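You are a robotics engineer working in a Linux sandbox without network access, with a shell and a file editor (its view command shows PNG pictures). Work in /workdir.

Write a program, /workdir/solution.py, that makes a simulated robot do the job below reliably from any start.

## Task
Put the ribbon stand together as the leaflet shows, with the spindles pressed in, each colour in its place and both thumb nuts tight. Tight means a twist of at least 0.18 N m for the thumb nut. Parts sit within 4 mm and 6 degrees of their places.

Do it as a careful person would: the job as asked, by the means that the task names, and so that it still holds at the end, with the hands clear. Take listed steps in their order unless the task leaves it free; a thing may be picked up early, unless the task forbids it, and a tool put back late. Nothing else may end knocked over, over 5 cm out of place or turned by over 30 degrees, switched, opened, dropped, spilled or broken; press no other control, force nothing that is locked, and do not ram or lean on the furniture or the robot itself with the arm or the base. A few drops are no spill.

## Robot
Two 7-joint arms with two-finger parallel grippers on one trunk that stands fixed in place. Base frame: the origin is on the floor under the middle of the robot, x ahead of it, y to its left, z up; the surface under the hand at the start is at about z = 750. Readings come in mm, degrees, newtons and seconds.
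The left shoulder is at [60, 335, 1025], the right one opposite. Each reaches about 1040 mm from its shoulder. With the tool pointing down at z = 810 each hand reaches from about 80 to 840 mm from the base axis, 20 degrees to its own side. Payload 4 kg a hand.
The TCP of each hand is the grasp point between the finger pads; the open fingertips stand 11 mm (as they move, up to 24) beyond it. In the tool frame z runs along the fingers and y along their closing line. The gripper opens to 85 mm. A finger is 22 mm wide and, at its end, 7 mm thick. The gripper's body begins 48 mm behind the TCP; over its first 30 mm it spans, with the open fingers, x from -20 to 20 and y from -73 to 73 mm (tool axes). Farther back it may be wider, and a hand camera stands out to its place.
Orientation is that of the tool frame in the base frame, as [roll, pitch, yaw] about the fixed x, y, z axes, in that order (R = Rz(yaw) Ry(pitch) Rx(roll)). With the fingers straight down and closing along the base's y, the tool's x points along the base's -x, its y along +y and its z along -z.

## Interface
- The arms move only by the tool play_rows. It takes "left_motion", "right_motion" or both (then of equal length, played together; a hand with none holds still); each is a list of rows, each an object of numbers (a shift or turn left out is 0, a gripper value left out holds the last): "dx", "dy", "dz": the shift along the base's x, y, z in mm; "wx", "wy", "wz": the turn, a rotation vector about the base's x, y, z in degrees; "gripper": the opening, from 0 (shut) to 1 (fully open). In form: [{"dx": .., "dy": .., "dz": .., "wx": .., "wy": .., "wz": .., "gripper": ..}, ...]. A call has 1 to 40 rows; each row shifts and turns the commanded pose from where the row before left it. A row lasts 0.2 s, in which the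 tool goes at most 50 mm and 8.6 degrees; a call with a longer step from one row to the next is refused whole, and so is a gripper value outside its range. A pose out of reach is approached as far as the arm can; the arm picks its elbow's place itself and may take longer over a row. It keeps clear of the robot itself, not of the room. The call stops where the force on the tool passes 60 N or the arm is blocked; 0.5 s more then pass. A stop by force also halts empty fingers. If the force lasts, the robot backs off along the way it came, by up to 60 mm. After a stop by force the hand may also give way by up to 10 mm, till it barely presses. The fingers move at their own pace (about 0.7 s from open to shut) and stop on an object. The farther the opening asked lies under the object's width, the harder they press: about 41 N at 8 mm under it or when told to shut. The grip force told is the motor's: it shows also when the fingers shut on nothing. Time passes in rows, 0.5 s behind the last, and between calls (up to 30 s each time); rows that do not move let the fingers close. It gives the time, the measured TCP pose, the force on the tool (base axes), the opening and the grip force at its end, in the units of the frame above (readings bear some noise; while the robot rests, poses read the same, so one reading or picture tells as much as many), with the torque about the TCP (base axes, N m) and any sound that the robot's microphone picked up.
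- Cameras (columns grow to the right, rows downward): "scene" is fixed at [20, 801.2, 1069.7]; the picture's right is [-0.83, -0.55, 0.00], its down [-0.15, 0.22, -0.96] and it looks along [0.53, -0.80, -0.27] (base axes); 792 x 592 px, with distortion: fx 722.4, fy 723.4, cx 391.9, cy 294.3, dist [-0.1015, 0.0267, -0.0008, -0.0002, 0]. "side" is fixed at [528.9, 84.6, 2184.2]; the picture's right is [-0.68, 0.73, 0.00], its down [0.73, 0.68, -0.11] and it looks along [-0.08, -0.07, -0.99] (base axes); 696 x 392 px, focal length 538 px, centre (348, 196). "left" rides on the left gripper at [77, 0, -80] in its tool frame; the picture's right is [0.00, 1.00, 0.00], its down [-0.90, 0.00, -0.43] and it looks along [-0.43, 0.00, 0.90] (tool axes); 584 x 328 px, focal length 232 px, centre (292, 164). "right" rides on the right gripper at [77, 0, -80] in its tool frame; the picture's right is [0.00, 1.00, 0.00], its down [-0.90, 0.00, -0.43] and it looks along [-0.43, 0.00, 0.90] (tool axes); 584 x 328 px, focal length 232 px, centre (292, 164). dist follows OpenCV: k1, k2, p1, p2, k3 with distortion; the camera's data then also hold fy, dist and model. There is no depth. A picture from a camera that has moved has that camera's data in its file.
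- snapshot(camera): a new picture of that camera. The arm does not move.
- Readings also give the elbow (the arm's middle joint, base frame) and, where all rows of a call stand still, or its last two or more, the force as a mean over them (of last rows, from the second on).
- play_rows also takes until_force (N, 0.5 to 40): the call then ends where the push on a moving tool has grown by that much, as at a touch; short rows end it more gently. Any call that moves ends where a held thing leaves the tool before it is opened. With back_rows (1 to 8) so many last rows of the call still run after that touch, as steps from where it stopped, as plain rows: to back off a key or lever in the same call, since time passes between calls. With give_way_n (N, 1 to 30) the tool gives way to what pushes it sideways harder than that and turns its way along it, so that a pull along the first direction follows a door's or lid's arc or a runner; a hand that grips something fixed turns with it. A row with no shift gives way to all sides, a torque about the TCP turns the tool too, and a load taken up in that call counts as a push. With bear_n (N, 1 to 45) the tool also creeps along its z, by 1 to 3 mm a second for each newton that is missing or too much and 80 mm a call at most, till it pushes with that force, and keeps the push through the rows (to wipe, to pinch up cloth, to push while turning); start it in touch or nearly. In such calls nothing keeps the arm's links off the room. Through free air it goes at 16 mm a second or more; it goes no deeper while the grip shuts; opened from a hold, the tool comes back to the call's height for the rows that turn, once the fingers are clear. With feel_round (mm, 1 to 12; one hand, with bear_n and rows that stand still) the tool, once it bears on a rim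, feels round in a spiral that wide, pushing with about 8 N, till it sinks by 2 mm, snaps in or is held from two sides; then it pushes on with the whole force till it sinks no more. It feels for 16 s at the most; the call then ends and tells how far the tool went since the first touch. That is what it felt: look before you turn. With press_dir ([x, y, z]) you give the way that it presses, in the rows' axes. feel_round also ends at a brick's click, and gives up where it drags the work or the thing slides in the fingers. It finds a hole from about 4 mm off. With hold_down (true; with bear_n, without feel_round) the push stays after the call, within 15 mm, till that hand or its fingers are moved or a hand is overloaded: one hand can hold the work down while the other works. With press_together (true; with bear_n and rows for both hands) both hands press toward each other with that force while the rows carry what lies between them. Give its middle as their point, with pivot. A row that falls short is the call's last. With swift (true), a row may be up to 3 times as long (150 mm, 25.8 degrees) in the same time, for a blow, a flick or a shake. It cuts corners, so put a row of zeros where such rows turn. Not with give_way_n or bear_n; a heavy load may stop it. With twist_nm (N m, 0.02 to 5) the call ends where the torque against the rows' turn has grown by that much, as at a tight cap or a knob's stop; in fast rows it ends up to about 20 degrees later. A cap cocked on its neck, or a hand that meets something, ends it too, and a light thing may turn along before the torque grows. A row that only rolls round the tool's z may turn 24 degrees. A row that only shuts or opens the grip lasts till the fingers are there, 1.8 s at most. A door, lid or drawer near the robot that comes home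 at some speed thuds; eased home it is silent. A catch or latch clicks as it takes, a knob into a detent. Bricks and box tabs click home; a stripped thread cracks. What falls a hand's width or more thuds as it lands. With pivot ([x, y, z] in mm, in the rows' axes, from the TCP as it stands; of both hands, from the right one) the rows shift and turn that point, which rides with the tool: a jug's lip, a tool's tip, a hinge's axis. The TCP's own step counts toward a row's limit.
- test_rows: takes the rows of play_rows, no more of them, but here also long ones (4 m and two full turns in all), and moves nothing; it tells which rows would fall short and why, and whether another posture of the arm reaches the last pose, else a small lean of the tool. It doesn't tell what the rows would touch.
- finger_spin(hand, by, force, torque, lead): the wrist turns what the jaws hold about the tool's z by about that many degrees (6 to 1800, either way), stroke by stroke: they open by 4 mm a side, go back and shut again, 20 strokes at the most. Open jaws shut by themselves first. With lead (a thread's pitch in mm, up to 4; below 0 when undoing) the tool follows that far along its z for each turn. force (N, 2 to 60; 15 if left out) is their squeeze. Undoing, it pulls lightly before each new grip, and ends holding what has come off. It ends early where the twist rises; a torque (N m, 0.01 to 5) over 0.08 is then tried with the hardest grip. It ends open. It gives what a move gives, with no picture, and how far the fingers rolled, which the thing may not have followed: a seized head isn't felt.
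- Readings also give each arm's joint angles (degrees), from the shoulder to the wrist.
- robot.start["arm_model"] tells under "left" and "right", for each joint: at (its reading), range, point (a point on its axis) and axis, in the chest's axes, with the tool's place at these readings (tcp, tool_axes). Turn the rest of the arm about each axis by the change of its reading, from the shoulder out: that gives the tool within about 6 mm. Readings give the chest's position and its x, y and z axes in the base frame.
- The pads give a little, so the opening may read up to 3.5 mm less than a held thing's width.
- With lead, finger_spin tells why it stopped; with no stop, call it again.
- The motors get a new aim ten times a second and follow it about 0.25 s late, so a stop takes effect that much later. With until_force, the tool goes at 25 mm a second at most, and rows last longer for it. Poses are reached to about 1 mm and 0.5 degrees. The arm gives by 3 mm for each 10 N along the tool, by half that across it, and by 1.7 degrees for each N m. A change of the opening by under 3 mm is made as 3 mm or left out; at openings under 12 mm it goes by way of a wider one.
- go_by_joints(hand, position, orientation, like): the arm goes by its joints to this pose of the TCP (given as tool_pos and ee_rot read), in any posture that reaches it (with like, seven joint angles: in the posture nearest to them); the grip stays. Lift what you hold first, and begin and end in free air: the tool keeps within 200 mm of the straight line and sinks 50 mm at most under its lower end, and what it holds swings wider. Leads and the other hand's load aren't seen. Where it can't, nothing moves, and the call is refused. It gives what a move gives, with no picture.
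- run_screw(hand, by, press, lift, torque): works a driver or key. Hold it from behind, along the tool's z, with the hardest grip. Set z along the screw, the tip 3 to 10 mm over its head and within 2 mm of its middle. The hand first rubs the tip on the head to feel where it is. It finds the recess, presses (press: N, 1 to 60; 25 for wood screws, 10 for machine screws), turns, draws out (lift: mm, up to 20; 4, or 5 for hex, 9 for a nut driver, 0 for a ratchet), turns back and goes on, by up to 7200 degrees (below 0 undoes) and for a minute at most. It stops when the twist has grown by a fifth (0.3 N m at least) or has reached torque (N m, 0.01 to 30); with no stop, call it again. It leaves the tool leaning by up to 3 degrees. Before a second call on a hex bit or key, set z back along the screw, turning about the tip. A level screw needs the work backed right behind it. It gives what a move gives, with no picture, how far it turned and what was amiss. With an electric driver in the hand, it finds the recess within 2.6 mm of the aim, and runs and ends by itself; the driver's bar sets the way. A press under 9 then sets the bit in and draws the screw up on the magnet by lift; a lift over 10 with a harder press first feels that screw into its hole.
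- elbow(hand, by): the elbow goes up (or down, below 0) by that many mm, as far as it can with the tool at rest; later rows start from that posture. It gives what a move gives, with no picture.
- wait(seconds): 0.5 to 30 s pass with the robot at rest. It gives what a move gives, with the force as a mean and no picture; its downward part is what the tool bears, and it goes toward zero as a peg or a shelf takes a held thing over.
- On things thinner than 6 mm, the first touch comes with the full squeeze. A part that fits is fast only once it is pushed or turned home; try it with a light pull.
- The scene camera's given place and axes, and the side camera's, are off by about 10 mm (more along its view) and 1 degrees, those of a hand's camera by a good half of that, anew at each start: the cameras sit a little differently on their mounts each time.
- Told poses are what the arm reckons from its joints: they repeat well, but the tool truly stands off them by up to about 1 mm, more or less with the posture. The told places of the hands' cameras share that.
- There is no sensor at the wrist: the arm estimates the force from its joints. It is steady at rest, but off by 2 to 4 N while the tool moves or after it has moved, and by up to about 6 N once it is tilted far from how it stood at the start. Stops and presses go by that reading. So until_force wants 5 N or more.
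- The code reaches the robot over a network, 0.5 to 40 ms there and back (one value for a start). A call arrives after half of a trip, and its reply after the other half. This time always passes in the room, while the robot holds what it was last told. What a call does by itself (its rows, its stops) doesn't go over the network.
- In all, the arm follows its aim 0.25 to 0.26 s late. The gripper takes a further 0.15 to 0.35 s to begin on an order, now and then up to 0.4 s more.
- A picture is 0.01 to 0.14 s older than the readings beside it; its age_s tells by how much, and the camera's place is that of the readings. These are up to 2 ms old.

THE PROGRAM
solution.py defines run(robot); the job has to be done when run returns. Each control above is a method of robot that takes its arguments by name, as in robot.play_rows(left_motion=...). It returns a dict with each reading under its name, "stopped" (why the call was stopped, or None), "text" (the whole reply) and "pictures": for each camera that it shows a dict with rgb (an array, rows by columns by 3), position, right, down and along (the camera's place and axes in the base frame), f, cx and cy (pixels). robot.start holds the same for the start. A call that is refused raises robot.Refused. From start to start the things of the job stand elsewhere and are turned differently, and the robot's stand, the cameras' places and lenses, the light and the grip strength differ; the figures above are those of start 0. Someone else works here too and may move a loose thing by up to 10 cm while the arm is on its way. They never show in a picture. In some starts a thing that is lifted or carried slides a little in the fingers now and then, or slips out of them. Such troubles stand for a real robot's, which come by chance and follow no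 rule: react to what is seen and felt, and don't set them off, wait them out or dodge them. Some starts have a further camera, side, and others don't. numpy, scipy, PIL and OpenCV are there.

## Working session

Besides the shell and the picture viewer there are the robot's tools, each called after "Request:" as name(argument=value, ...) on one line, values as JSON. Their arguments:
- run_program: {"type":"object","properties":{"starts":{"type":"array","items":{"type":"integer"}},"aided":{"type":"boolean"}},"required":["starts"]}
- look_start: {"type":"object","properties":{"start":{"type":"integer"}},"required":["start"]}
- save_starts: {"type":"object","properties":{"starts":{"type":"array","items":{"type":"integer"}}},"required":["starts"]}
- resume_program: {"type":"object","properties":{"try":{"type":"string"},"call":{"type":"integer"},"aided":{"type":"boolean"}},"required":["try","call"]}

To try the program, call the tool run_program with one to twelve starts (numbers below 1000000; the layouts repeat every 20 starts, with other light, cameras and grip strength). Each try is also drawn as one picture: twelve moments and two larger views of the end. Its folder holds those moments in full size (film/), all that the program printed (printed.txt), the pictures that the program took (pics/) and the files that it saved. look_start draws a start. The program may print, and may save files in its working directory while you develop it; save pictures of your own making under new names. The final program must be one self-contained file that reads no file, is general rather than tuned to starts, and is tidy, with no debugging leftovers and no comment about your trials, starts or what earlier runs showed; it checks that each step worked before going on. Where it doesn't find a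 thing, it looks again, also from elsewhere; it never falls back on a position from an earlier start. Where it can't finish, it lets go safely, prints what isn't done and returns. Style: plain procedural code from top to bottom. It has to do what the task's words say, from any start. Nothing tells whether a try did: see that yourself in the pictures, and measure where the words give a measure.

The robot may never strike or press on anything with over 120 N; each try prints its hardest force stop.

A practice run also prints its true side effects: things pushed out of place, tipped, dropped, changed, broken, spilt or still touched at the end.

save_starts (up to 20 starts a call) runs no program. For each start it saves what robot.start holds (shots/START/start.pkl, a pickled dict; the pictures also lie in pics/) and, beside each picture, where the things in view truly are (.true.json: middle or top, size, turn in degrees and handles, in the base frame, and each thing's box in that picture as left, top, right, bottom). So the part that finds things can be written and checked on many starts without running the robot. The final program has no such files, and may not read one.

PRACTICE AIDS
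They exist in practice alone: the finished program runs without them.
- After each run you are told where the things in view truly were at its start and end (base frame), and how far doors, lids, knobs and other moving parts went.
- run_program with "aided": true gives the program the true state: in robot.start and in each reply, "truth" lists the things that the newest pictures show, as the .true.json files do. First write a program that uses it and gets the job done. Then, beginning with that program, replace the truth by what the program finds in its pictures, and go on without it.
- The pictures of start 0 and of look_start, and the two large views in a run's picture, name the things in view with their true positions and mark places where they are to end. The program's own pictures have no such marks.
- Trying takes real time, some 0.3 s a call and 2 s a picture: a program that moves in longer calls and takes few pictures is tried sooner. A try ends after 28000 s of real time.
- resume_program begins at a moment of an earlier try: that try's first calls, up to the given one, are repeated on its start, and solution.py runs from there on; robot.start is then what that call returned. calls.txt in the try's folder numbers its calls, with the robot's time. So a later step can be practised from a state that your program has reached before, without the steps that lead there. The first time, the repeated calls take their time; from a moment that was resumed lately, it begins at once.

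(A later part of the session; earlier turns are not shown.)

View /workdir/v/m.png

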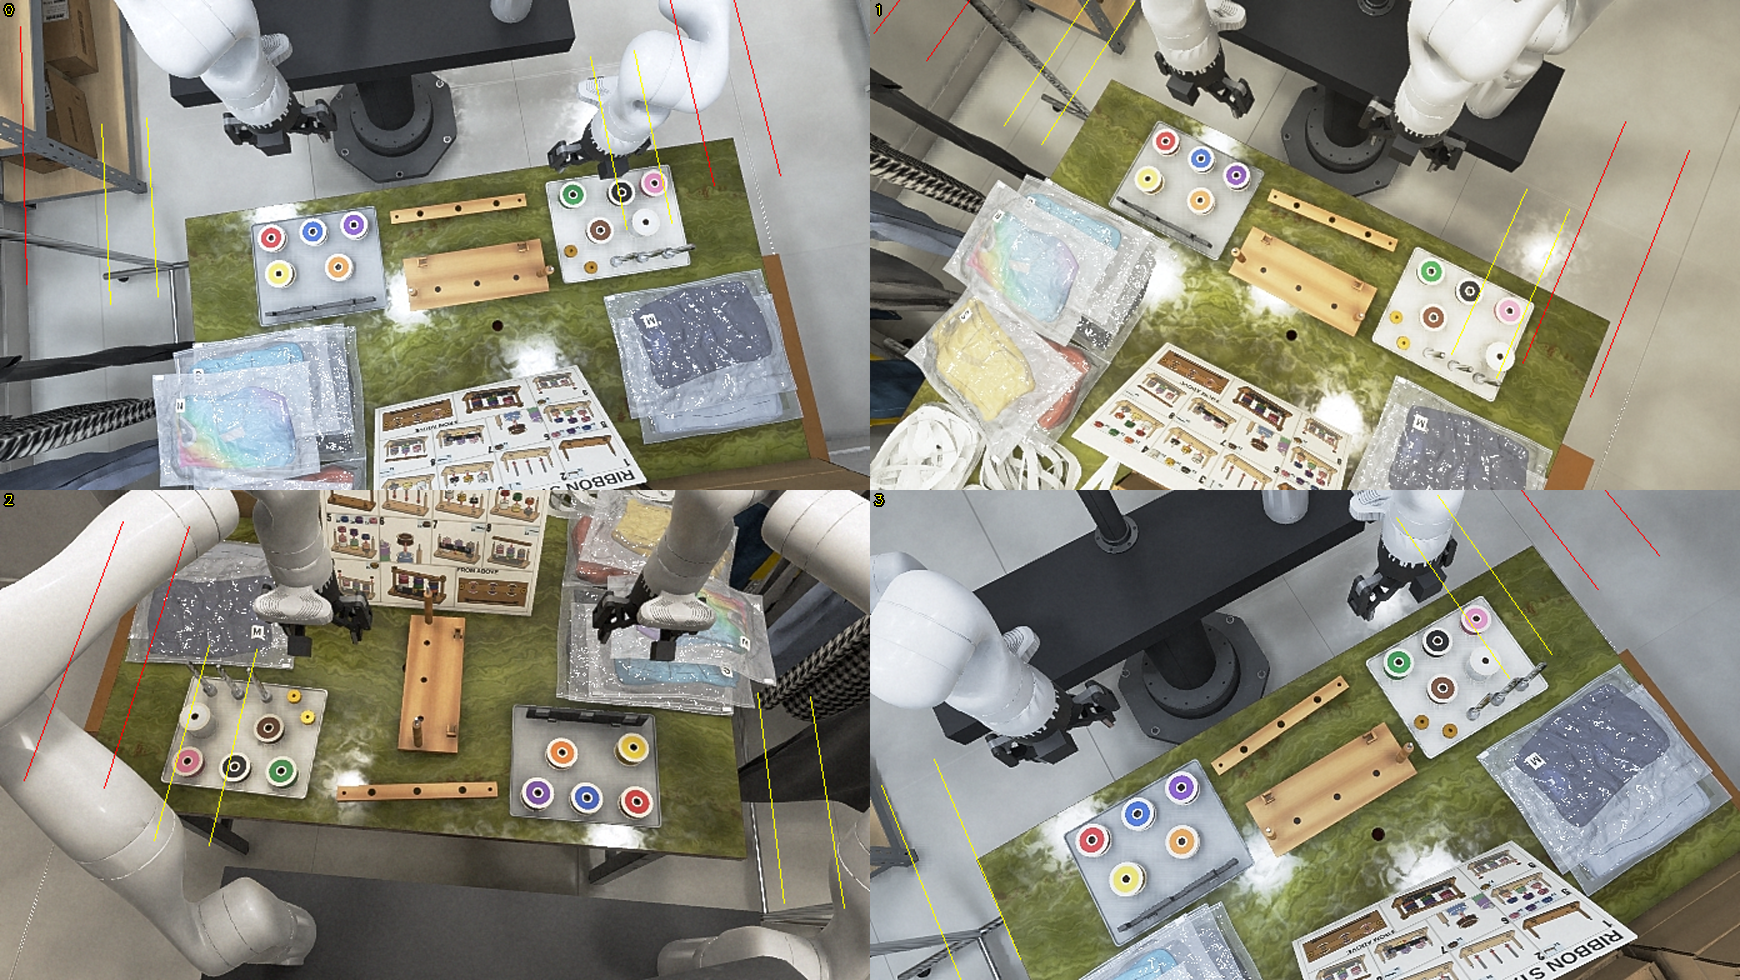

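```bash
cd /workdir && ls && wc -l src/*.py && cat build.sh && cat src/a_geom.py src/b_vision.py
```

```text
build.sh
cal0.pkl
core.py
lg.sh
lib0.py
lib1.py
mont.py
mot.py
off.py
pics
runs
shots
solution.py
src
start0
t1.py
t10.py
t11.py
t12.py
t13.py
t14.py
t15.py
t16.py
t17.py
t18.py
t19.py
t2.py
t20.py
t21.py
t3.py
t4.py
t5.py
t6.py
t7.py
t8.py
t9.py
tr.py
v
vz.py
  119 src/a_geom.py
  258 src/b_vision.py
  194 src/c_find.py
  140 src/d_move.py
  106 src/e_plan.py
  311 src/f_job.py
   66 src/z_dev.py
 1194 total
#!/bin/bash
cd /workdir; cat src/[a-y]_*.py > core.py
if [ "$1" = dev ]; then cat core.py src/z_dev.py > solution.py; fi
if [ "$1" = final ]; then cp core.py solution.py; fi
"""Puts the ribbon stand together with two arms and their hand cameras.

Lengths are in mm, angles in degrees. A hand's pose is [x, y, z, yaw, lean, roll]: yaw is the side its camera is
on, and lean tips the fingers toward that side. A thing is a dict with its kind, the middle of its foot (at), its
axes and its state (loose, lost, held or placed).
"""
import itertools
import math

import cv2
import numpy as np
from scipy.optimize import least_squares, linear_sum_assignment
from scipy.spatial.transform import Rotation

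HANDS = ('left', 'right')
UP = np.array([0., 0., 1.])
TABLE, TRAY = 750., 754.
WORKSPACE = (260, 900, -540, 680)

# The stand's x points from the guide to the spindles, its y to the leaflet's left.
BASE_TOP, POST_TOP, STUD_TOP = 20.5, 115., 137.
SPINDLE_X, SPINDLE_YS, POST_YS, GUIDE_X = 18., (82., 0., -82.), (132., -132.), -42.
SPINDLE_FOOT, COLLAR_TOP = 7., 24.
STACKS = (('white', 'red', 'pink'), ('yellow', 'green', 'purple'), ('black', 'orange', 'blue', 'brown'))
SPOOL_HEIGHTS = dict(white=42, yellow=28, black=21, red=21, green=28, orange=21, pink=21, purple=28, blue=21, brown=21)

state = {'aim': {}, 'mount': {}, 'working': None}
things = {}


# ---------------------------------------------------------------- shapes

def polyline(corners, spacing=4.):
    """Rows of a point and its tangent along a closed polygon."""
    corners = np.array(corners, float)
    rows = []
    for a, b in zip(corners, np.roll(corners, -1, 0)):
        length = np.linalg.norm(b - a)
        n = max(1, int(length / spacing))
        rows += [np.r_[a + (b - a) * (i + .5) / n, (b - a) / length] for i in range(n)]
    return np.array(rows)


def ring(x, y, z, radius):
    """Rows of a point and its tangent along a level circle."""
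    a = np.linspace(0, 2 * np.pi, max(16, int(radius * 1.8)), endpoint=False)
    return np.c_[x + radius * np.cos(a), y + radius * np.sin(a), z + 0 * a, -np.sin(a), np.cos(a), 0 * a]


def rectangle(x, y, z, hx, hy):
    return polyline([(x - hx, y - hy, z), (x + hx, y - hy, z), (x + hx, y + hy, z), (x - hx, y + hy, z)])


def build_shapes():
    """Each kind's sharp edges, its rods (x, y, radius, foot, top) and its boxes (x, y, half x, half y, foot, top)."""
    shapes = {}
    shapes['stand'] = (
        [rectangle(0, 0, BASE_TOP, 55, 145)] + [ring(SPINDLE_X, y, BASE_TOP, 6.2) for y in SPINDLE_YS]
        + [ring(SPINDLE_X, y, POST_TOP, 8) for y in POST_YS]
        + [rectangle(GUIDE_X, y, 34, 8.2, 9.2) for y in (-105.3, 105.3)],
        [(SPINDLE_X, y, 8, BASE_TOP, POST_TOP) for y in POST_YS] + [(SPINDLE_X, y, 3, POST_TOP, STUD_TOP) for y in POST_YS],
        [(0, 0, 55, 145, 0, BASE_TOP)] + [(GUIDE_X, y, 8.2, 9.2, BASE_TOP, 34) for y in (-105.3, 105.3)])
    shapes['spindle'] = ([ring(0, 0, 115, 6), ring(0, 0, 17, 10)], [(0, 0, 6, 0, 116), (0, 0, 3, 116, 119), (0, 0, 10, 14, 17)], [])
    for colour, height in SPOOL_HEIGHTS.items():
        radii = (6.4, 28) if colour == 'white' else (6.4, 9.2, 21.6, 28)
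        shapes[colour] = ([ring(0, 0, height, r) for r in radii], [(0, 0, 28, 0, height)], [])
    comb = [(-110, 0), (-110, 40)]
    for y in (-82, 0, 82):
        comb += [(y - 13, 40), (y - 13, 16), (y + 13, 16), (y + 13, 40)]
    comb += [(110, 40), (110, 0)]
    shapes['guide'] = (
        [polyline([(x, y, z) for y, z in comb]) for x in (-4, 4)], [],
        [(0, 0, 4, 110, 0, 16)] + [(0, y, 4, half, 14, 40) for y, half in ((-102.5, 7.5), (-41, 28), (41, 28), (102.5, 7.5))])
    shapes['bar'] = (
        [rectangle(0, 0, 12, 14, 145)] + [ring(0, y, 12, 7) for y in SPINDLE_YS] + [ring(0, y, 12, 3.6) for y in POST_YS],
        [], [(0, 0, 14, 145, 0, 12)])
    shapes['nut'] = ([ring(0, 0, 14.3, 3.6), ring(0, 0, 14.3, 13)], [(0, 0, 13, 6, 14.3), (0, 0, 6, 0, 6)], [])
    return {kind: dict(edges=np.vstack(edges), rods=rods, boxes=boxes) for kind, (edges, rods, boxes) in shapes.items()}


SHAPES = build_shapes()


def about_z(angle):
    return Rotation.from_euler('z', angle, degrees=True).as_matrix()


def heading(vector):
    return math.degrees(math.atan2(vector[1], vector[0]))


def wrapped(angle):
    return (angle + 180) % 360 - 180


def tool_axes(pose):
    return Rotation.from_euler('ZYX', [pose[3], -pose[4], pose[5]], degrees=True).as_matrix() @ np.diag([1., -1., -1.])


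def fingertip(opening):
    """How far the fingertips stand beyond the TCP."""
    return math.sqrt(57.15 ** 2 - (opening / 2 - 5.5) ** 2) - 32.9


def gripper_parts(opening):
    """The gripper as convex outlines in the tool's y and z, each with its extent along x."""
    pad, tip = opening / 2, fingertip(opening)
    swing = math.radians(34) - math.asin((pad - 5.5) / 57.15)
    knuckle_y, knuckle_z = 30.6 + 31.8 * math.cos(swing), -83 + 31.8 * math.sin(swing)
    finger = [(pad, tip), (pad + 7, tip), (pad + 8, tip - 19), (pad + 14, tip - 38), (pad, tip - 38)]
    outer = [(pad + 1, tip - 38), (pad + 14, tip - 38), (pad + 30, tip - 48), (knuckle_y + 6, knuckle_z + 4),
             (knuckle_y + 4, knuckle_z - 7), (26, -90)]
    inner = [(pad + 2, tip - 39), (pad + 14, tip - 41), (pad + 14, tip - 49), (18, -82), (6, -82), (6, -72)]
    parts = [([(side * y, z) for y, z in outline], -half, half)
             for side in (-1, 1) for outline, half in ((finger, 11), (outer, 13), (inner, 20))]
    for half_y, z0, z1, x0, x1 in ((22, -48, -80, -20, 20), (40, -76, -200, -40, 40), (28, -74, -120, -60, -28),
                                   (46, -68, -115, 40, 100)):
        parts.append(([(-half_y, z0), (half_y, z0), (half_y, z1), (-half_y, z1)], x0, x1))
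    return parts


# ---------------------------------------------------------------- seeing

def make_view(hand, picture, pose, opening):
    """A picture with its camera's place and a mask of what the gripper leaves free."""
    rgb = picture['rgb']
    if picture.get('dist') is not None:
        lens = np.array([[picture['f'], 0, picture['cx']], [0, picture.get('fy', picture['f']), picture['cy']], [0, 0, 1]])
        rgb = cv2.undistort(rgb, lens, np.array(picture['dist'], float), None, np.array([lens[0], [0, picture['f'], picture['cy']], lens[2]]))
    view = dict(hand=hand, pose=pose, rgb=cv2.GaussianBlur(rgb.astype(np.float32), (0, 0), .6), f=picture['f'],
                centre=np.array([picture['cx'], picture['cy']]) - .5)
    place_camera(view, *state['mount'][hand])
    covered = np.zeros(rgb.shape[:2], np.uint8)
    for outline, x0, x1 in gripper_parts(opening)[:7]:
        corners = np.array([(x, y, z) for y, z in outline for x in (x0, x1)]) @ tool_axes(pose).T + pose[:3]
        cv2.fillConvexPoly(covered, cv2.convexHull(project(view, corners).round().astype(np.int32)), 1)
    view['free'] = 1 - cv2.dilate(covered, np.ones((9, 9), np.uint8)).astype(np.float32)
    view['free'][:3] = view['free'][-3:] = view['free'][:, :3] = view['free'][:, -3:] = 0
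    return view


def place_camera(view, offset, axes):
    tool = tool_axes(view['pose'])
    view['eye'], view['axes'] = view['pose'][:3] + tool @ offset, tool @ axes


def project(view, points):
    q = (points - view['eye']) @ view['axes']
    return q[..., :2] / np.maximum(q[..., 2:], 1) * view['f'] + view['centre']


def unproject(view, pixel, z):
    ray = view['axes'] @ np.r_[(pixel - view['centre']) / view['f'], 1]
    return view['eye'] + ray * (z - view['eye'][2]) / ray[2]


def sample(image, pixels, border=cv2.BORDER_CONSTANT):
    flat = pixels.astype(np.float32).reshape(len(pixels), -1, 2)
    values = cv2.remap(image, flat, None, cv2.INTER_LINEAR, borderMode=border)
    return values.reshape(pixels.shape[:-1] + image.shape[2:])


def contour(thing, eye):
    """Points on a thing's edges and on the outlines of its rods as seen from the eye, and their tangents."""
    shape = SHAPES[thing['kind']]
    rows = [shape['edges']]
    local_eye = (eye - thing['at']) @ thing['axes']
    for x, y, radius, foot, top in shape['rods']:
        if top - foot > 15 and radius < 15:
            toward = math.atan2(local_eye[1] - y, local_eye[0] - x)
            spread = math.acos(min(1, radius / (math.hypot(local_eye[0] - x, local_eye[1] - y) + 1e-6)))
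            if spread > .8:
                rows += [[[x + radius * math.cos(a), y + radius * math.sin(a), z, 0, 0, 1] for z in np.arange(foot + 3, top - 1, 4)]
                         for a in (toward - spread, toward + spread)]
    rows = np.vstack(rows)
    return rows[:, :3] @ thing['axes'].T + thing['at'], rows[:, 3:] @ thing['axes'].T


def hidden(points, eye, blockers):
    """Which points lie behind or inside one of the blockers."""
    blocked = np.zeros(len(points), bool)
    for thing in blockers:
        shape = SHAPES[thing['kind']]
        start, rays = (eye - thing['at']) @ thing['axes'], (points - eye) @ thing['axes'] + 1e-9
        solids = [(x, y, r, r, foot, top, True) for x, y, r, foot, top in shape['rods']] + [box + (False,) for box in shape['boxes']]
        for x, y, hx, hy, foot, top, is_round in solids:
            middle, half = np.array([x, y, (foot + top) / 2]) - start, np.array([hx, hy, (top - foot) / 2]) - .4
            near, far = (middle - half * np.sign(rays)) / rays, (middle + half * np.sign(rays)) / rays
            enter, leave = near.max(1), np.minimum(far.min(1), 1)
            if is_round:
                square = (rays[:, :2] ** 2).sum(1)
                closest = rays[:, :2] @ middle[:2] / square
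                chord = np.sqrt(np.maximum(0, closest ** 2 - (middle[:2] @ middle[:2] - half[0] ** 2) / square))
                enter, leave = np.maximum(enter, closest - chord), np.minimum(leave, closest + chord)
            blocked |= enter < leave
    return blocked


def visible(points, view, blockers):
    return (sample(view['free'], project(view, points)) > .99) & ~hidden(points, view['eye'], blockers)


def known_things(group=()):
    return list(group) + [t for t in things.values() if t['state'] != 'lost' and not any(t is g for g in group)]


def edge_profiles(group, views, moves, reach):
    """For each visible contour point: how far the moves shift it across its edge, and the edge strength along there."""
    shifts, strengths = [], []
    offsets = np.arange(-reach - 1, reach + 1.01, .25)
    for view in views:
        points, tangents = map(np.vstack, zip(*(contour(thing, view['eye']) for thing in group)))
        keep = visible(points, view, known_things(group))
        along = project(view, points + tangents) - project(view, points)
        keep &= np.linalg.norm(along, axis=1) > .25 * view['f'] / np.linalg.norm(points - view['eye'], axis=1)
        if not keep.any():
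            continue
        points, along = points[keep], along[keep] / np.linalg.norm(along[keep], axis=1, keepdims=True)
        pixels, across = project(view, points), along[:, ::-1] * [1, -1]
        shifts.append(np.stack([((project(view, points + m[:3] + np.cross(m[3:], points - group[0]['at'])) - pixels) * across).sum(1)
                                for m in moves], 1))
        line = pixels[:, None] + across[:, None] * offsets[:, None]
        colours = sum(sample(view['rgb'], line + along[:, None] * s, cv2.BORDER_REPLICATE) for s in (-1, 0, 1)) / 3
        strength = np.linalg.norm(colours[:, 6:] - colours[:, :-6], axis=2)
        strengths.append(strength * (sample(view['free'], line[:, 3:-3]) > .5))
    if not shifts:
        return np.zeros((0, len(moves))), None, None
    return np.vstack(shifts), np.vstack(strengths), offsets[3:-3]


def displace(group, move):
    turn, pivot = Rotation.from_rotvec(move[3:]).as_matrix(), group[0]['at']
    for thing in group:
        thing['at'], thing['axes'] = pivot + turn @ (thing['at'] - pivot) + move[:3], turn @ thing['axes']


def edge_peaks(strength, offsets):
    """The offset of each profile's nearest clear peak, and its weight."""
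    inner = strength[:, 1:-1]
    peaks = inner * ((inner >= strength[:, :-2]) & (inner > strength[:, 2:]))
    i = (np.sqrt(peaks) * np.exp(-(offsets[1:-1] / 1.8) ** 2)).argmax(1)
    before, top, after = (strength[np.arange(len(i)), i + k] for k in range(3))
    fine = np.clip((after - before) / (2 * (2 * top - before - after) + 1e-6), -.5, .5)
    found = peaks[np.arange(len(i)), i]
    return offsets[i + 1] + .25 * fine, found ** 2 / (found ** 2 + 10 ** 2)


def fit(group, views, moves, span):
    """Moves a rigid group of things by up to span units of each move till its contour lies on the edges in the views.

    Returns the share of the visible contour that has an edge under it, and the number of contour points seen."""
    moves = np.array(moves, float)
    shifts, strength, offsets = edge_profiles(group, views, moves, 3)
    if len(shifts) < 12:
        return 0., 0
    total = np.zeros(len(moves))
    if span:
        reach = min(60, math.ceil(np.abs(shifts).sum(1).max() * span)) + 2
        shifts, strength, offsets = edge_profiles(group, views, moves, reach)
        crest = np.maximum(0, strength - cv2.blur(strength, (25, 1)))
        crest = cv2.GaussianBlur(crest / (crest + 8), (0, 0), sigmaX=2, sigmaY=.01)
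        steps = np.linspace(-span, span, 2 * min(10, math.ceil(span * 1.5)) + 1)
        trials = np.array(list(itertools.product(steps, repeat=len(moves))))
        some = np.arange(0, len(shifts), 1 + len(shifts) // 400)
        index = np.clip(((trials @ shifts[some].T - offsets[0]) * 4).round().astype(int), 0, len(offsets) - 1)
        total = trials[(crest[some, index].mean(1) - .01 * np.linalg.norm(trials, axis=1) / span).argmax()]
        displace(group, total @ moves)
    for _ in range(3):
        shifts, strength, offsets = edge_profiles(group, views, moves, 3)
        if len(shifts) < 12:
            return 0., 0
        found, weight = edge_peaks(strength, offsets)
        step = np.zeros(len(moves))
        for scale in (1.5, 1., .7, .5, .5):
            w = weight / (1 + ((found - shifts @ step) / scale) ** 2)
            step = np.linalg.solve(shifts.T @ (shifts * w[:, None]) + .5 * np.eye(len(moves)), shifts.T @ (w * found) - .1 * total)
        displace(group, step @ moves)
        total = total + step
    return float(np.mean(weight * np.exp(-((found - shifts @ step) / .9) ** 2))), len(found)


SLIDES = [(1, 0, 0, 0, 0, 0), (0, 1, 0, 0, 0, 0), (0, 0, 3, 0, 0, 0)]


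def flat_moves(thing):
    """Sliding on a level surface and, unless the thing stands upright and is round, turning on it."""
    moves = [(1, 0, 0, 0, 0, 0), (0, 1, 0, 0, 0, 0), (0, 0, 0, 0, 0, 1 / 100)]
    return moves[:2] if not SHAPES[thing['kind']]['boxes'] and abs(thing['axes'][2, 2]) > .9 else moves


def level_grid(region, z, cell):
    x, y = np.meshgrid(np.arange(region[0], region[1], cell), np.arange(region[2], region[3], cell), indexing='ij')
    return np.stack([x, y, np.full_like(x, z, float)], -1)


def edge_field(view, grid):
    """The edges of a view laid on a level grid, as vectors of twice their direction, and where the view shows the grid."""
    pixels = project(view, grid)
    colours = cv2.GaussianBlur(sample(view['rgb'], pixels, cv2.BORDER_REPLICATE), (0, 0), .5)
    free = cv2.erode(sample(view['free'], pixels), np.ones((3, 3)))
    gx, gy = cv2.Sobel(colours, -1, 0, 1, scale=.25), cv2.Sobel(colours, -1, 1, 0, scale=.25)
    xx, yy, xy = (gx * gx).sum(2), (gy * gy).sum(2), (gx * gy).sum(2)
    return np.dstack([yy - xx, -2 * xy]) * (free / (xx + yy + 25 ** 2))[..., None], free


def doubled(tangents):
    return np.stack([tangents[..., 0] ** 2 - tangents[..., 1] ** 2, 2 * tangents[..., 0] * tangents[..., 1]], -1)


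def rod_scores(views, region, cell, radius, heights):
    """How much each place of the region looks like an upright rod."""
    total, seen = 0, 0
    for view, z in itertools.product(views, heights):
        grid = level_grid(region, z, cell)
        field, free = edge_field(view, grid)
        away = grid[..., :2] - view['eye'][:2]
        distance = np.linalg.norm(away, axis=2, keepdims=True) + 1e-6
        cells, side = (grid[..., 1::-1] - grid[0, 0, 1::-1]) / cell, away / distance * [1, -1] * radius / cell
        sides = [(sample(field, cells + s * side) * doubled(away / distance)).sum(2) for s in (-1, 1)]
        free = free * (distance[..., 0] > 15)
        total, seen = total + np.minimum(*sides) * free, seen + free
    return total / (seen + .15 * len(views) * len(heights))


def outline_scores(views, region, cell, thing, turns):
    """How much each place of the region looks like the thing from above, at the best of the turns, and that turn."""
    points, tangents = contour(thing, thing['at'] + 5000 * UP)
    keep = ~hidden(points, thing['at'] + 5000 * UP, [thing]) & (np.abs(tangents[:, 2]) < .5)
    points, tangents = points[keep], tangents[keep]
    half = int(np.linalg.norm(points[:, :2], axis=1).max() / cell) + 2
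    levels = (points[:, 2] / 4).round()
    levels = [levels == level for level in set(levels) if (levels == level).mean() > .15]
    fields = []
    for level in levels:
        layers, free = zip(*(edge_field(view, level_grid(region, points[level, 2].mean(), cell)) for view in views))
        fields.append(cv2.GaussianBlur(sum(layers) / np.maximum(1, sum(free))[..., None], (0, 0), .5))
    scores = np.zeros((len(turns),) + fields[0].shape[:2], np.float32)
    for (i, turn), (level, field) in itertools.product(enumerate(turns), list(zip(levels, fields))):
        kernel = np.zeros((2 * half + 1, 2 * half + 1, 2), np.float32)
        cells = ((points[level] @ about_z(turn).T)[:, :2] / cell).round().astype(int) + half
        np.add.at(kernel, tuple(cells.T), doubled(tangents[level] @ about_z(turn).T))
        scores[i] += sum(cv2.filter2D(field[..., k], -1, kernel[..., k], borderType=cv2.BORDER_CONSTANT) for k in (0, 1))
    return scores.max(0) / sum(level.sum() for level in levels), np.array(turns)[scores.argmax(0)]


def candidates(kind, views, region, count, z, axes=np.eye(3)):
    """The places in the region where a thing of this kind, resting like this, fits the views best."""
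    model = dict(kind=kind, at=np.array([0, 0, z]), axes=axes, state='loose')
    is_round = len(flat_moves(model)) == 2
    cell = 1.5 if is_round else 2.5
    if kind == 'spindle' and is_round:
        scores = rod_scores(views, region, cell, 6, z + np.arange(35, 115, 15))
        turns = 0 * scores
    else:
        scores, turns = outline_scores(views, region, cell, model, [0] if is_round else np.arange(0, 180, 2.))
    grid = level_grid(region, z + 2, cell).reshape(-1, 3)
    taken = hidden(grid, grid.mean(0) + 50000 * UP, known_things()).reshape(scores.shape)
    scores[cv2.dilate(taken.astype(np.uint8), np.ones((7, 7))) > 0] = -1
    found = []
    for _ in range(count):
        i, j = np.unravel_index(scores.argmax(), scores.shape)
        if scores[i, j] < .08:
            break
        for flip in (0, 180) if kind == 'stand' else (0,):
            thing = dict(model, at=np.array([region[0] + i * cell, region[2] + j * cell, z]), axes=about_z(turns[i, j] + flip) @ axes)
            thing['score'] = float(scores[i, j])
            thing['quality'], thing['seen'] = fit([thing], views, flat_moves(thing), 10 if kind in ('guide', 'spindle') else 4)
            found.append(thing)
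        cv2.circle(scores, (int(j), int(i)), int(18 / cell), -1, -1)
    return found


def colours_at(thing, local_points, views):
    """The colours that the views show at these points of a thing, view by view."""
    points = np.array(local_points, float)[:, :3] @ thing['axes'].T + thing['at']
    shown = [(view, visible(points, view, known_things([thing]))) for view in views]
    return [sample(view['rgb'], project(view, points[keep])) for view, keep in shown if keep.mean() > .3]
```

```bash
cd /workdir && cat src/c_find.py src/d_move.py
```

```text
# ---------------------------------------------------------------- finding things

# How much darker than its cream flange each label is in red, green and blue.
LABELS = dict(white=(0, -.02, -.06), yellow=(0, .04, .59), black=(.74, .74, .73), red=(.09, .66, .65), green=(.66, .34, .59),
              orange=(.01, .37, .66), pink=(.02, .37, .15), purple=(.47, .64, .21), blue=(.69, .54, .11), brown=(.43, .58, .65))
LEAST_QUALITY = dict(stand=.4, bar=.45, guide=.5, spindle=.42, nut=.42, white=.35)


def spool_colour(thing, views):
    """The colour of the spool whose top lies where this thing's top does, or None if there is none."""
    height = SPOOL_HEIGHTS[thing['kind']]
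    darker = []
    for view in views:
        found = [colours_at(thing, ring(0, 0, height, radius), [view]) for radius in (25, 15, 3)]
        if found[0] and found[1]:
            flange, label = np.median(found[0][0], 0), np.median(found[1][0], 0)
            has_hole = not found[2] or thing['state'] == 'placed' or np.percentile(found[2][0], 30) < .6 * flange.mean()
            if has_hole and flange.min() > max(90, .78 * flange.max()):
                darker.append(1 - label / flange)
    if not darker:
        return None
    darker = np.median(darker, 0)
    misfit = {colour: min(np.linalg.norm(darker - gloss * np.array(label)) for gloss in np.arange(.65, 1.25, .05))
              for colour, label in LABELS.items()}
    best = min(misfit, key=misfit.get)
    return best if misfit[best] < .17 else None


def looks_right(thing, views):
    """Whether a fitted thing has edges and colours enough to be the real one."""
    kind = thing['kind']
    if thing['quality'] < LEAST_QUALITY.get(kind, .45) or thing['seen'] < 20:
        return False
    if kind in LABELS:
        return spool_colour(thing, views) == kind
    probes = dict(stand=rectangle(0, 0, BASE_TOP, 48, 138), bar=rectangle(0, 0, 12, 10, 138), guide=rectangle(0, 0, 40, 1, 65),
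                  nut=ring(0, 0, 14.3, 10), spindle=ring(0, 0, 119, 1))[kind]
    shown = colours_at(thing, probes, views)
    tints = [np.median(colours, 0) + 1 for colours in shown]
    if kind in ('stand', 'bar'):
        return any(r > g > b and b < .8 * r for r, g, b in tints)
    if kind == 'nut':
        return any(b < .88 * min(r, g) and r > .95 * g for r, g, b in tints)
    return all(tint.min() > .6 * tint.max() for tint in tints) or kind == 'spindle'


def floor_under(thing, views):
    """The height of what a loose round thing stands on: the green table or a grey tray."""
    shape = SHAPES[thing['kind']]
    shown = colours_at(thing, ring(0, 0, 0, max(rod[2] for rod in shape['rods']) + 4), views)
    green = np.mean([np.mean(c[:, 2] < .75 * c[:, 1]) for c in shown]) if shown else 0
    return TABLE if green > .6 else TRAY


def settle(thing, views, kind, floor):
    """Refits a found thing as this kind on this floor, with its top on the same line of sight."""
    top = thing['at'] + UP * SHAPES[thing['kind']]['edges'][:, 2].max()
    height = SHAPES[kind]['edges'][:, 2].max()
    places = [unproject(view, project(view, top), floor + height) for view in views if visible(top[None], view, [])[0]]
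    thing.update(kind=kind, at=np.r_[np.mean(places or [top], 0)[:2], floor])
    thing['quality'], thing['seen'] = fit([thing], views, flat_moves(thing), 3)


def find_spools(views, region):
    """The upright spools in the region, by colour."""
    found = {}
    for thing in candidates('red', views, region, 9, TRAY + 3) + candidates('white', views, region, 9, TRAY):
        colour = spool_colour(thing, views) if thing['quality'] > .25 else None
        if colour and (colour == 'white') == (thing['kind'] == 'white'):
            settle(thing, views, colour, TRAY)
            if floor_under(thing, views) == TABLE:
                settle(thing, views, colour, TABLE)
            if looks_right(thing, views) and thing['quality'] * thing['seen'] > found.get(colour, {}).get('weight', 0):
                found[colour] = dict(thing, weight=thing['quality'] * thing['seen'])
    return found


def find(kind, views, region):
    """The things of a kind in the region that aren't known yet, the likeliest first."""
    found = []
    for thing in candidates(kind, views, region, 2 if kind == 'stand' else 8, TABLE if kind in ('stand', 'bar') else TRAY):
        if kind == 'nut' and thing['quality'] > .25 and floor_under(thing, views) == TABLE:
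            settle(thing, views, kind, TABLE)
        if looks_right(thing, views):
            found.append(thing)
    return sorted(found, key=lambda thing: -thing['quality'])


def around(point, reach):
    return (max(WORKSPACE[0], point[0] - reach), min(WORKSPACE[1], point[0] + reach),
            max(WORKSPACE[2], point[1] - reach), min(WORKSPACE[3], point[1] + reach))


def note(thing, found):
    thing.update(at=found['at'], axes=found['axes'], quality=found['quality'], state='loose')


def spot(thing, views, region):
    """Finds a loose thing in the views: where it was last seen, or else in the region. Returns whether it did."""
    thing['state'] = 'lost'
    if 'at' in thing:
        trial = dict(thing)
        trial['quality'], trial['seen'] = fit([trial], views, flat_moves(trial), 4)
        if looks_right(trial, views):
            note(thing, trial)
            return True
    if thing['kind'] in SPOOL_HEIGHTS:
        for colour, found in find_spools(views, region).items():
            if things[colour]['state'] in ('loose', 'lost'):
                note(things[colour], found)
    else:
        for found in find(thing['kind'], views, region)[:1]:
            note(thing, found)
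    return thing['state'] == 'loose'


def spot_stand(views):
    """Finds the stand, with all that is on it, in the views. Returns whether it did."""
    stand = things['stand']
    group = [stand] + [thing for thing in things.values() if thing['state'] == 'placed']
    moves = flat_moves(stand) + [(0, 0, .5, 0, 0, 0)]
    before = dict(at=np.r_[stand['at'][:2], TABLE], axes=stand['axes'])

    def set_stand(place):
        stand.update(at=place['at'], axes=place['axes'])
        for thing in group[1:]:
            thing.update(seated(thing))

    set_stand(before)
    quality, seen = fit(group, views, moves, 4)
    if quality > .42 and seen > 100:
        return True
    states = [thing['state'] for thing in group]
    for thing in group:
        thing['state'] = 'lost'
    places = candidates('stand', views, around(before['at'], 280), 3, TABLE)
    for thing, old in zip(group, states):
        thing['state'] = old
    fits = []
    for place in places:
        set_stand(place)
        fits.append((*fit(group, views, moves, 3), dict(stand)))
    quality, seen, best = max(fits, key=lambda entry: entry[0] * (entry[1] > 100), default=(0, 0, None))
    found = quality > .42 and seen > 100
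    set_stand(best if found else before)
    return found


def spot_in_hand(thing, view):
    """Measures how a held thing sits between the fingers."""
    tool = tool_axes(view['pose'])
    arm = thing['at'] - view['pose'][:3] - tool[:, 2] * 12
    size = max(40, np.linalg.norm(SHAPES[thing['kind']]['edges'][:, :3], axis=1).max())
    moves = [np.r_[tool[:, 0], 0, 0, 0], np.r_[tool[:, 2] * .6, 0, 0, 0], np.r_[np.cross(tool[:, 1], arm), tool[:, 1]] * .6 / size]
    before = dict(thing)
    fit([thing], [view], moves, 5)
    quality, seen = fit([thing], [view], moves + [np.r_[tool[:, 1] * .5, 0, 0, 0], np.r_[np.cross(UP, arm), UP] * .5 / size], 0)
    if quality < .35:
        thing.update(before)
        return False
    thing['grip'] = (thing['at'] - view['pose'][:3]) @ tool, tool.T @ thing['axes']
    return True


def calibrate(hand, views):
    """Corrects the camera's mount till the spools stand at the same places in all views. Returns the misfit left."""
    offset, axes = state['mount'][hand]
    sightings = []
    for view in views:
        for thing in candidates('red', [view], WORKSPACE, 7, TRAY + 3):
            quality, seen = fit([thing], [view], SLIDES, 1)
            quality, seen = fit([thing], [view], SLIDES, 0)
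            colour = spool_colour(thing, [view]) if quality > .55 and seen > 90 else None
            top = (thing['at'] + UP * SPOOL_HEIGHTS['red'] - view['eye']) @ view['axes']
            if colour not in (None, 'white') and np.linalg.norm(top) < 420:
                sightings.append((view, colour, top, TRAY + SPOOL_HEIGHTS[colour]))
    colours = np.array([s[1] for s in sightings])
    if len(sightings) < len(set(colours)) + 5:
        return math.inf

    def misfit(x):
        state['mount'][hand] = offset + x[:3], axes @ Rotation.from_rotvec(x[3:], degrees=True).as_matrix()
        for view in views:
            place_camera(view, *state['mount'][hand])
        tops = [view['eye'] + view['axes'] @ top for view, _, top, _ in sightings]
        places = np.array([unproject(view, project(view, top), z)[:2] for (view, _, _, z), top in zip(sightings, tops)])
        places -= [places[colours == colour].mean(0) for colour in colours]
        heights = np.array([top[2] - s[3] for s, top in zip(sightings, tops)])
        return np.r_[places.ravel(), heights / 10, x[:3] / 20, x[3:] / 2]

    correction = least_squares(misfit, np.zeros(6), loss='soft_l1', f_scale=.4).x
    return float(np.median(np.abs(misfit(correction)[:2 * len(sightings)])))


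# ---------------------------------------------------------------- moving

SHOULDERS = dict(left=np.array([60., 335., 1025.]), right=np.array([60., -335., 1025.]))
CLEAR = TABLE + STUD_TOP + 12


def pose_of(position, axes, near_yaw):
    yaw, pitch, roll = Rotation.from_matrix(axes @ np.diag([1., -1., -1.])).as_euler('ZYX', degrees=True)
    return np.r_[position, near_yaw + wrapped(yaw - near_yaw), -pitch, roll]


def measured(hand):
    axes = Rotation.from_euler('xyz', state['reading'][hand + '_ee_rot'], degrees=True).as_matrix()
    return pose_of(state['reading'][hand + '_tool_pos'], axes, state['aim'][hand][3])


def opening(hand):
    return state['reading'][hand + '_opening']


def azimuth(hand, point):
    return heading(point[:3] - SHOULDERS[hand])


def wrist(hand, pose):
    """Where the wrist is, from the shoulder."""
    return pose[:3] - 309.5 * tool_axes(pose)[:, 2] - SHOULDERS[hand]


def reaches(hand, pose):
    return 270 < np.linalg.norm(wrist(hand, pose)) < 720 and abs(pose[3] - azimuth(hand, pose)) < 125


def within_reach(hand, pose):
    """The pose, shifted level toward or away from the shoulder as far as the arm needs."""
    x, y, z = wrist(hand, pose)
    distance = np.clip(math.hypot(x, y), math.sqrt(max(0, 290 ** 2 - z ** 2)), math.sqrt(705 ** 2 - z ** 2))
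    return pose + np.array([x, y, 0, 0, 0, 0]) * (distance / math.hypot(x, y) - 1)


def raised(pose, by):
    return pose + [0, 0, by, 0, 0, 0]


def at_least(pose, z):
    return raised(pose, max(0, z - pose[2]))


def play(hand, rows, **options):
    """Plays rows with one hand and keeps track of what it holds. Returns why it was stopped, if it was."""
    for i in range(0, len(rows), 40):
        state['reading'] = state['robot'].play_rows(**{hand + '_motion': rows[i:i + 40]}, **options)
        if state['reading']['stopped']:
            break
    for thing in things.values():
        if thing['state'] == 'held':
            pose, (offset, axes) = measured(hand), thing['grip']
            thing['at'], thing['axes'] = pose[:3] + tool_axes(pose) @ offset, tool_axes(pose) @ axes
    return state['reading']['stopped']


def move(hand, poses, step=40, width=None, rest=1, **options):
    """Moves along straight lines through the poses, resting at each. Returns whether the hand got there."""
    rows, last = [], state['aim'][hand]
    for pose in poses:
        count = math.ceil(max(np.linalg.norm((pose - last)[:3]) / step, np.linalg.norm((pose - last)[3:]) / 8))
        path = np.linspace(last, pose, count + 1)
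        for a, b in zip(path, path[1:]):
            turn = Rotation.from_matrix(tool_axes(b) @ tool_axes(a).T).as_rotvec(degrees=True)
            rows.append(dict(zip(('dx', 'dy', 'dz', 'wx', 'wy', 'wz'), np.r_[(b - a)[:3], turn].tolist())))
        rows, last = rows + [{} for _ in range(rest if count else 0)], pose
    rows = rows or [{}]
    if width is not None:
        rows[0]['gripper'] = width / 85
    stopped = play(hand, rows, **options)
    state['aim'][hand] = last
    error = measured(hand) - last
    arrived = not stopped and np.abs(error).max() < 3.5
    state['aim'][hand] = last + error * (.4 if arrived else 1)
    return arrived


def set_fingers(hand, width):
    play(hand, [{'gripper': width / 85}])


def bear(hand, force, **options):
    """Presses straight down with a force. Returns whether something snapped in."""
    play(hand, [{} for _ in range(10)], bear_n=force, press_dir=[0, 0, -1], **options)
    state['aim'][hand] = measured(hand)
    return 'snap' in str(state['reading'].get('heard'))


def travel(hand, goal, width=None):
    """Goes to a pose by way of a height at which the hand and its load clear everything. The other hand makes room."""
    if state['working'] not in (None, hand):
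        park(state['working'])
    state['working'] = hand
    aim = state['aim'][hand]
    loads = [contour(t, t['at'] + UP)[0][:, 2].min() for t in things.values() if t['state'] == 'held']
    loads += [t['at'][2] for t in things.values() if t['state'] == 'held']
    height = CLEAR + max([28] + [aim[2] - z for z in loads])
    if aim[2] < height - 3:
        move(hand, [at_least(aim, height)], step=25)
    start, end = state['aim'][hand], at_least(goal, height)
    middle = within_reach(hand, (start + end) / 2)
    detour = [middle] if np.linalg.norm(middle - (start + end) / 2) > 25 else []
    return move(hand, detour + [end, goal], width=width, rest=2) or move(hand, [end, goal], rest=2)


def park(hand):
    """Draws a hand back to its shoulder."""
    side = 1 if hand == 'left' else -1
    travel(hand, np.array([280, side * 345, 1020, 0, 0, 0.]))
    state['working'] = None


def look(hand):
    picture = state['robot'].snapshot(camera=hand)['pictures'][hand]
    return make_view(hand, picture, measured(hand), opening(hand))


def viewpoint(hand, point, height, yaw, lean):
    """The pose at this height from which the camera sees the point just ahead of the fingers."""
    pose = np.array([0, 0, height, yaw, lean, 0.])
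    offset, axes = state['mount'][hand]
    eye, ray = tool_axes(pose) @ offset, tool_axes(pose) @ axes @ [0, -.14, 1]
    pose[:2] = (point - eye - ray * (point[2] - height - eye[2]) / ray[2])[:2]
    return within_reach(hand, pose)


def look_round(hand, point, angles, height=940):
    """Pictures of a point from several sides, given as pairs of yaw and lean."""
    views = []
    for yaw, lean in angles:
        travel(hand, viewpoint(hand, point, height, yaw, lean), width=85)
        views.append(look(hand))
    return views
```

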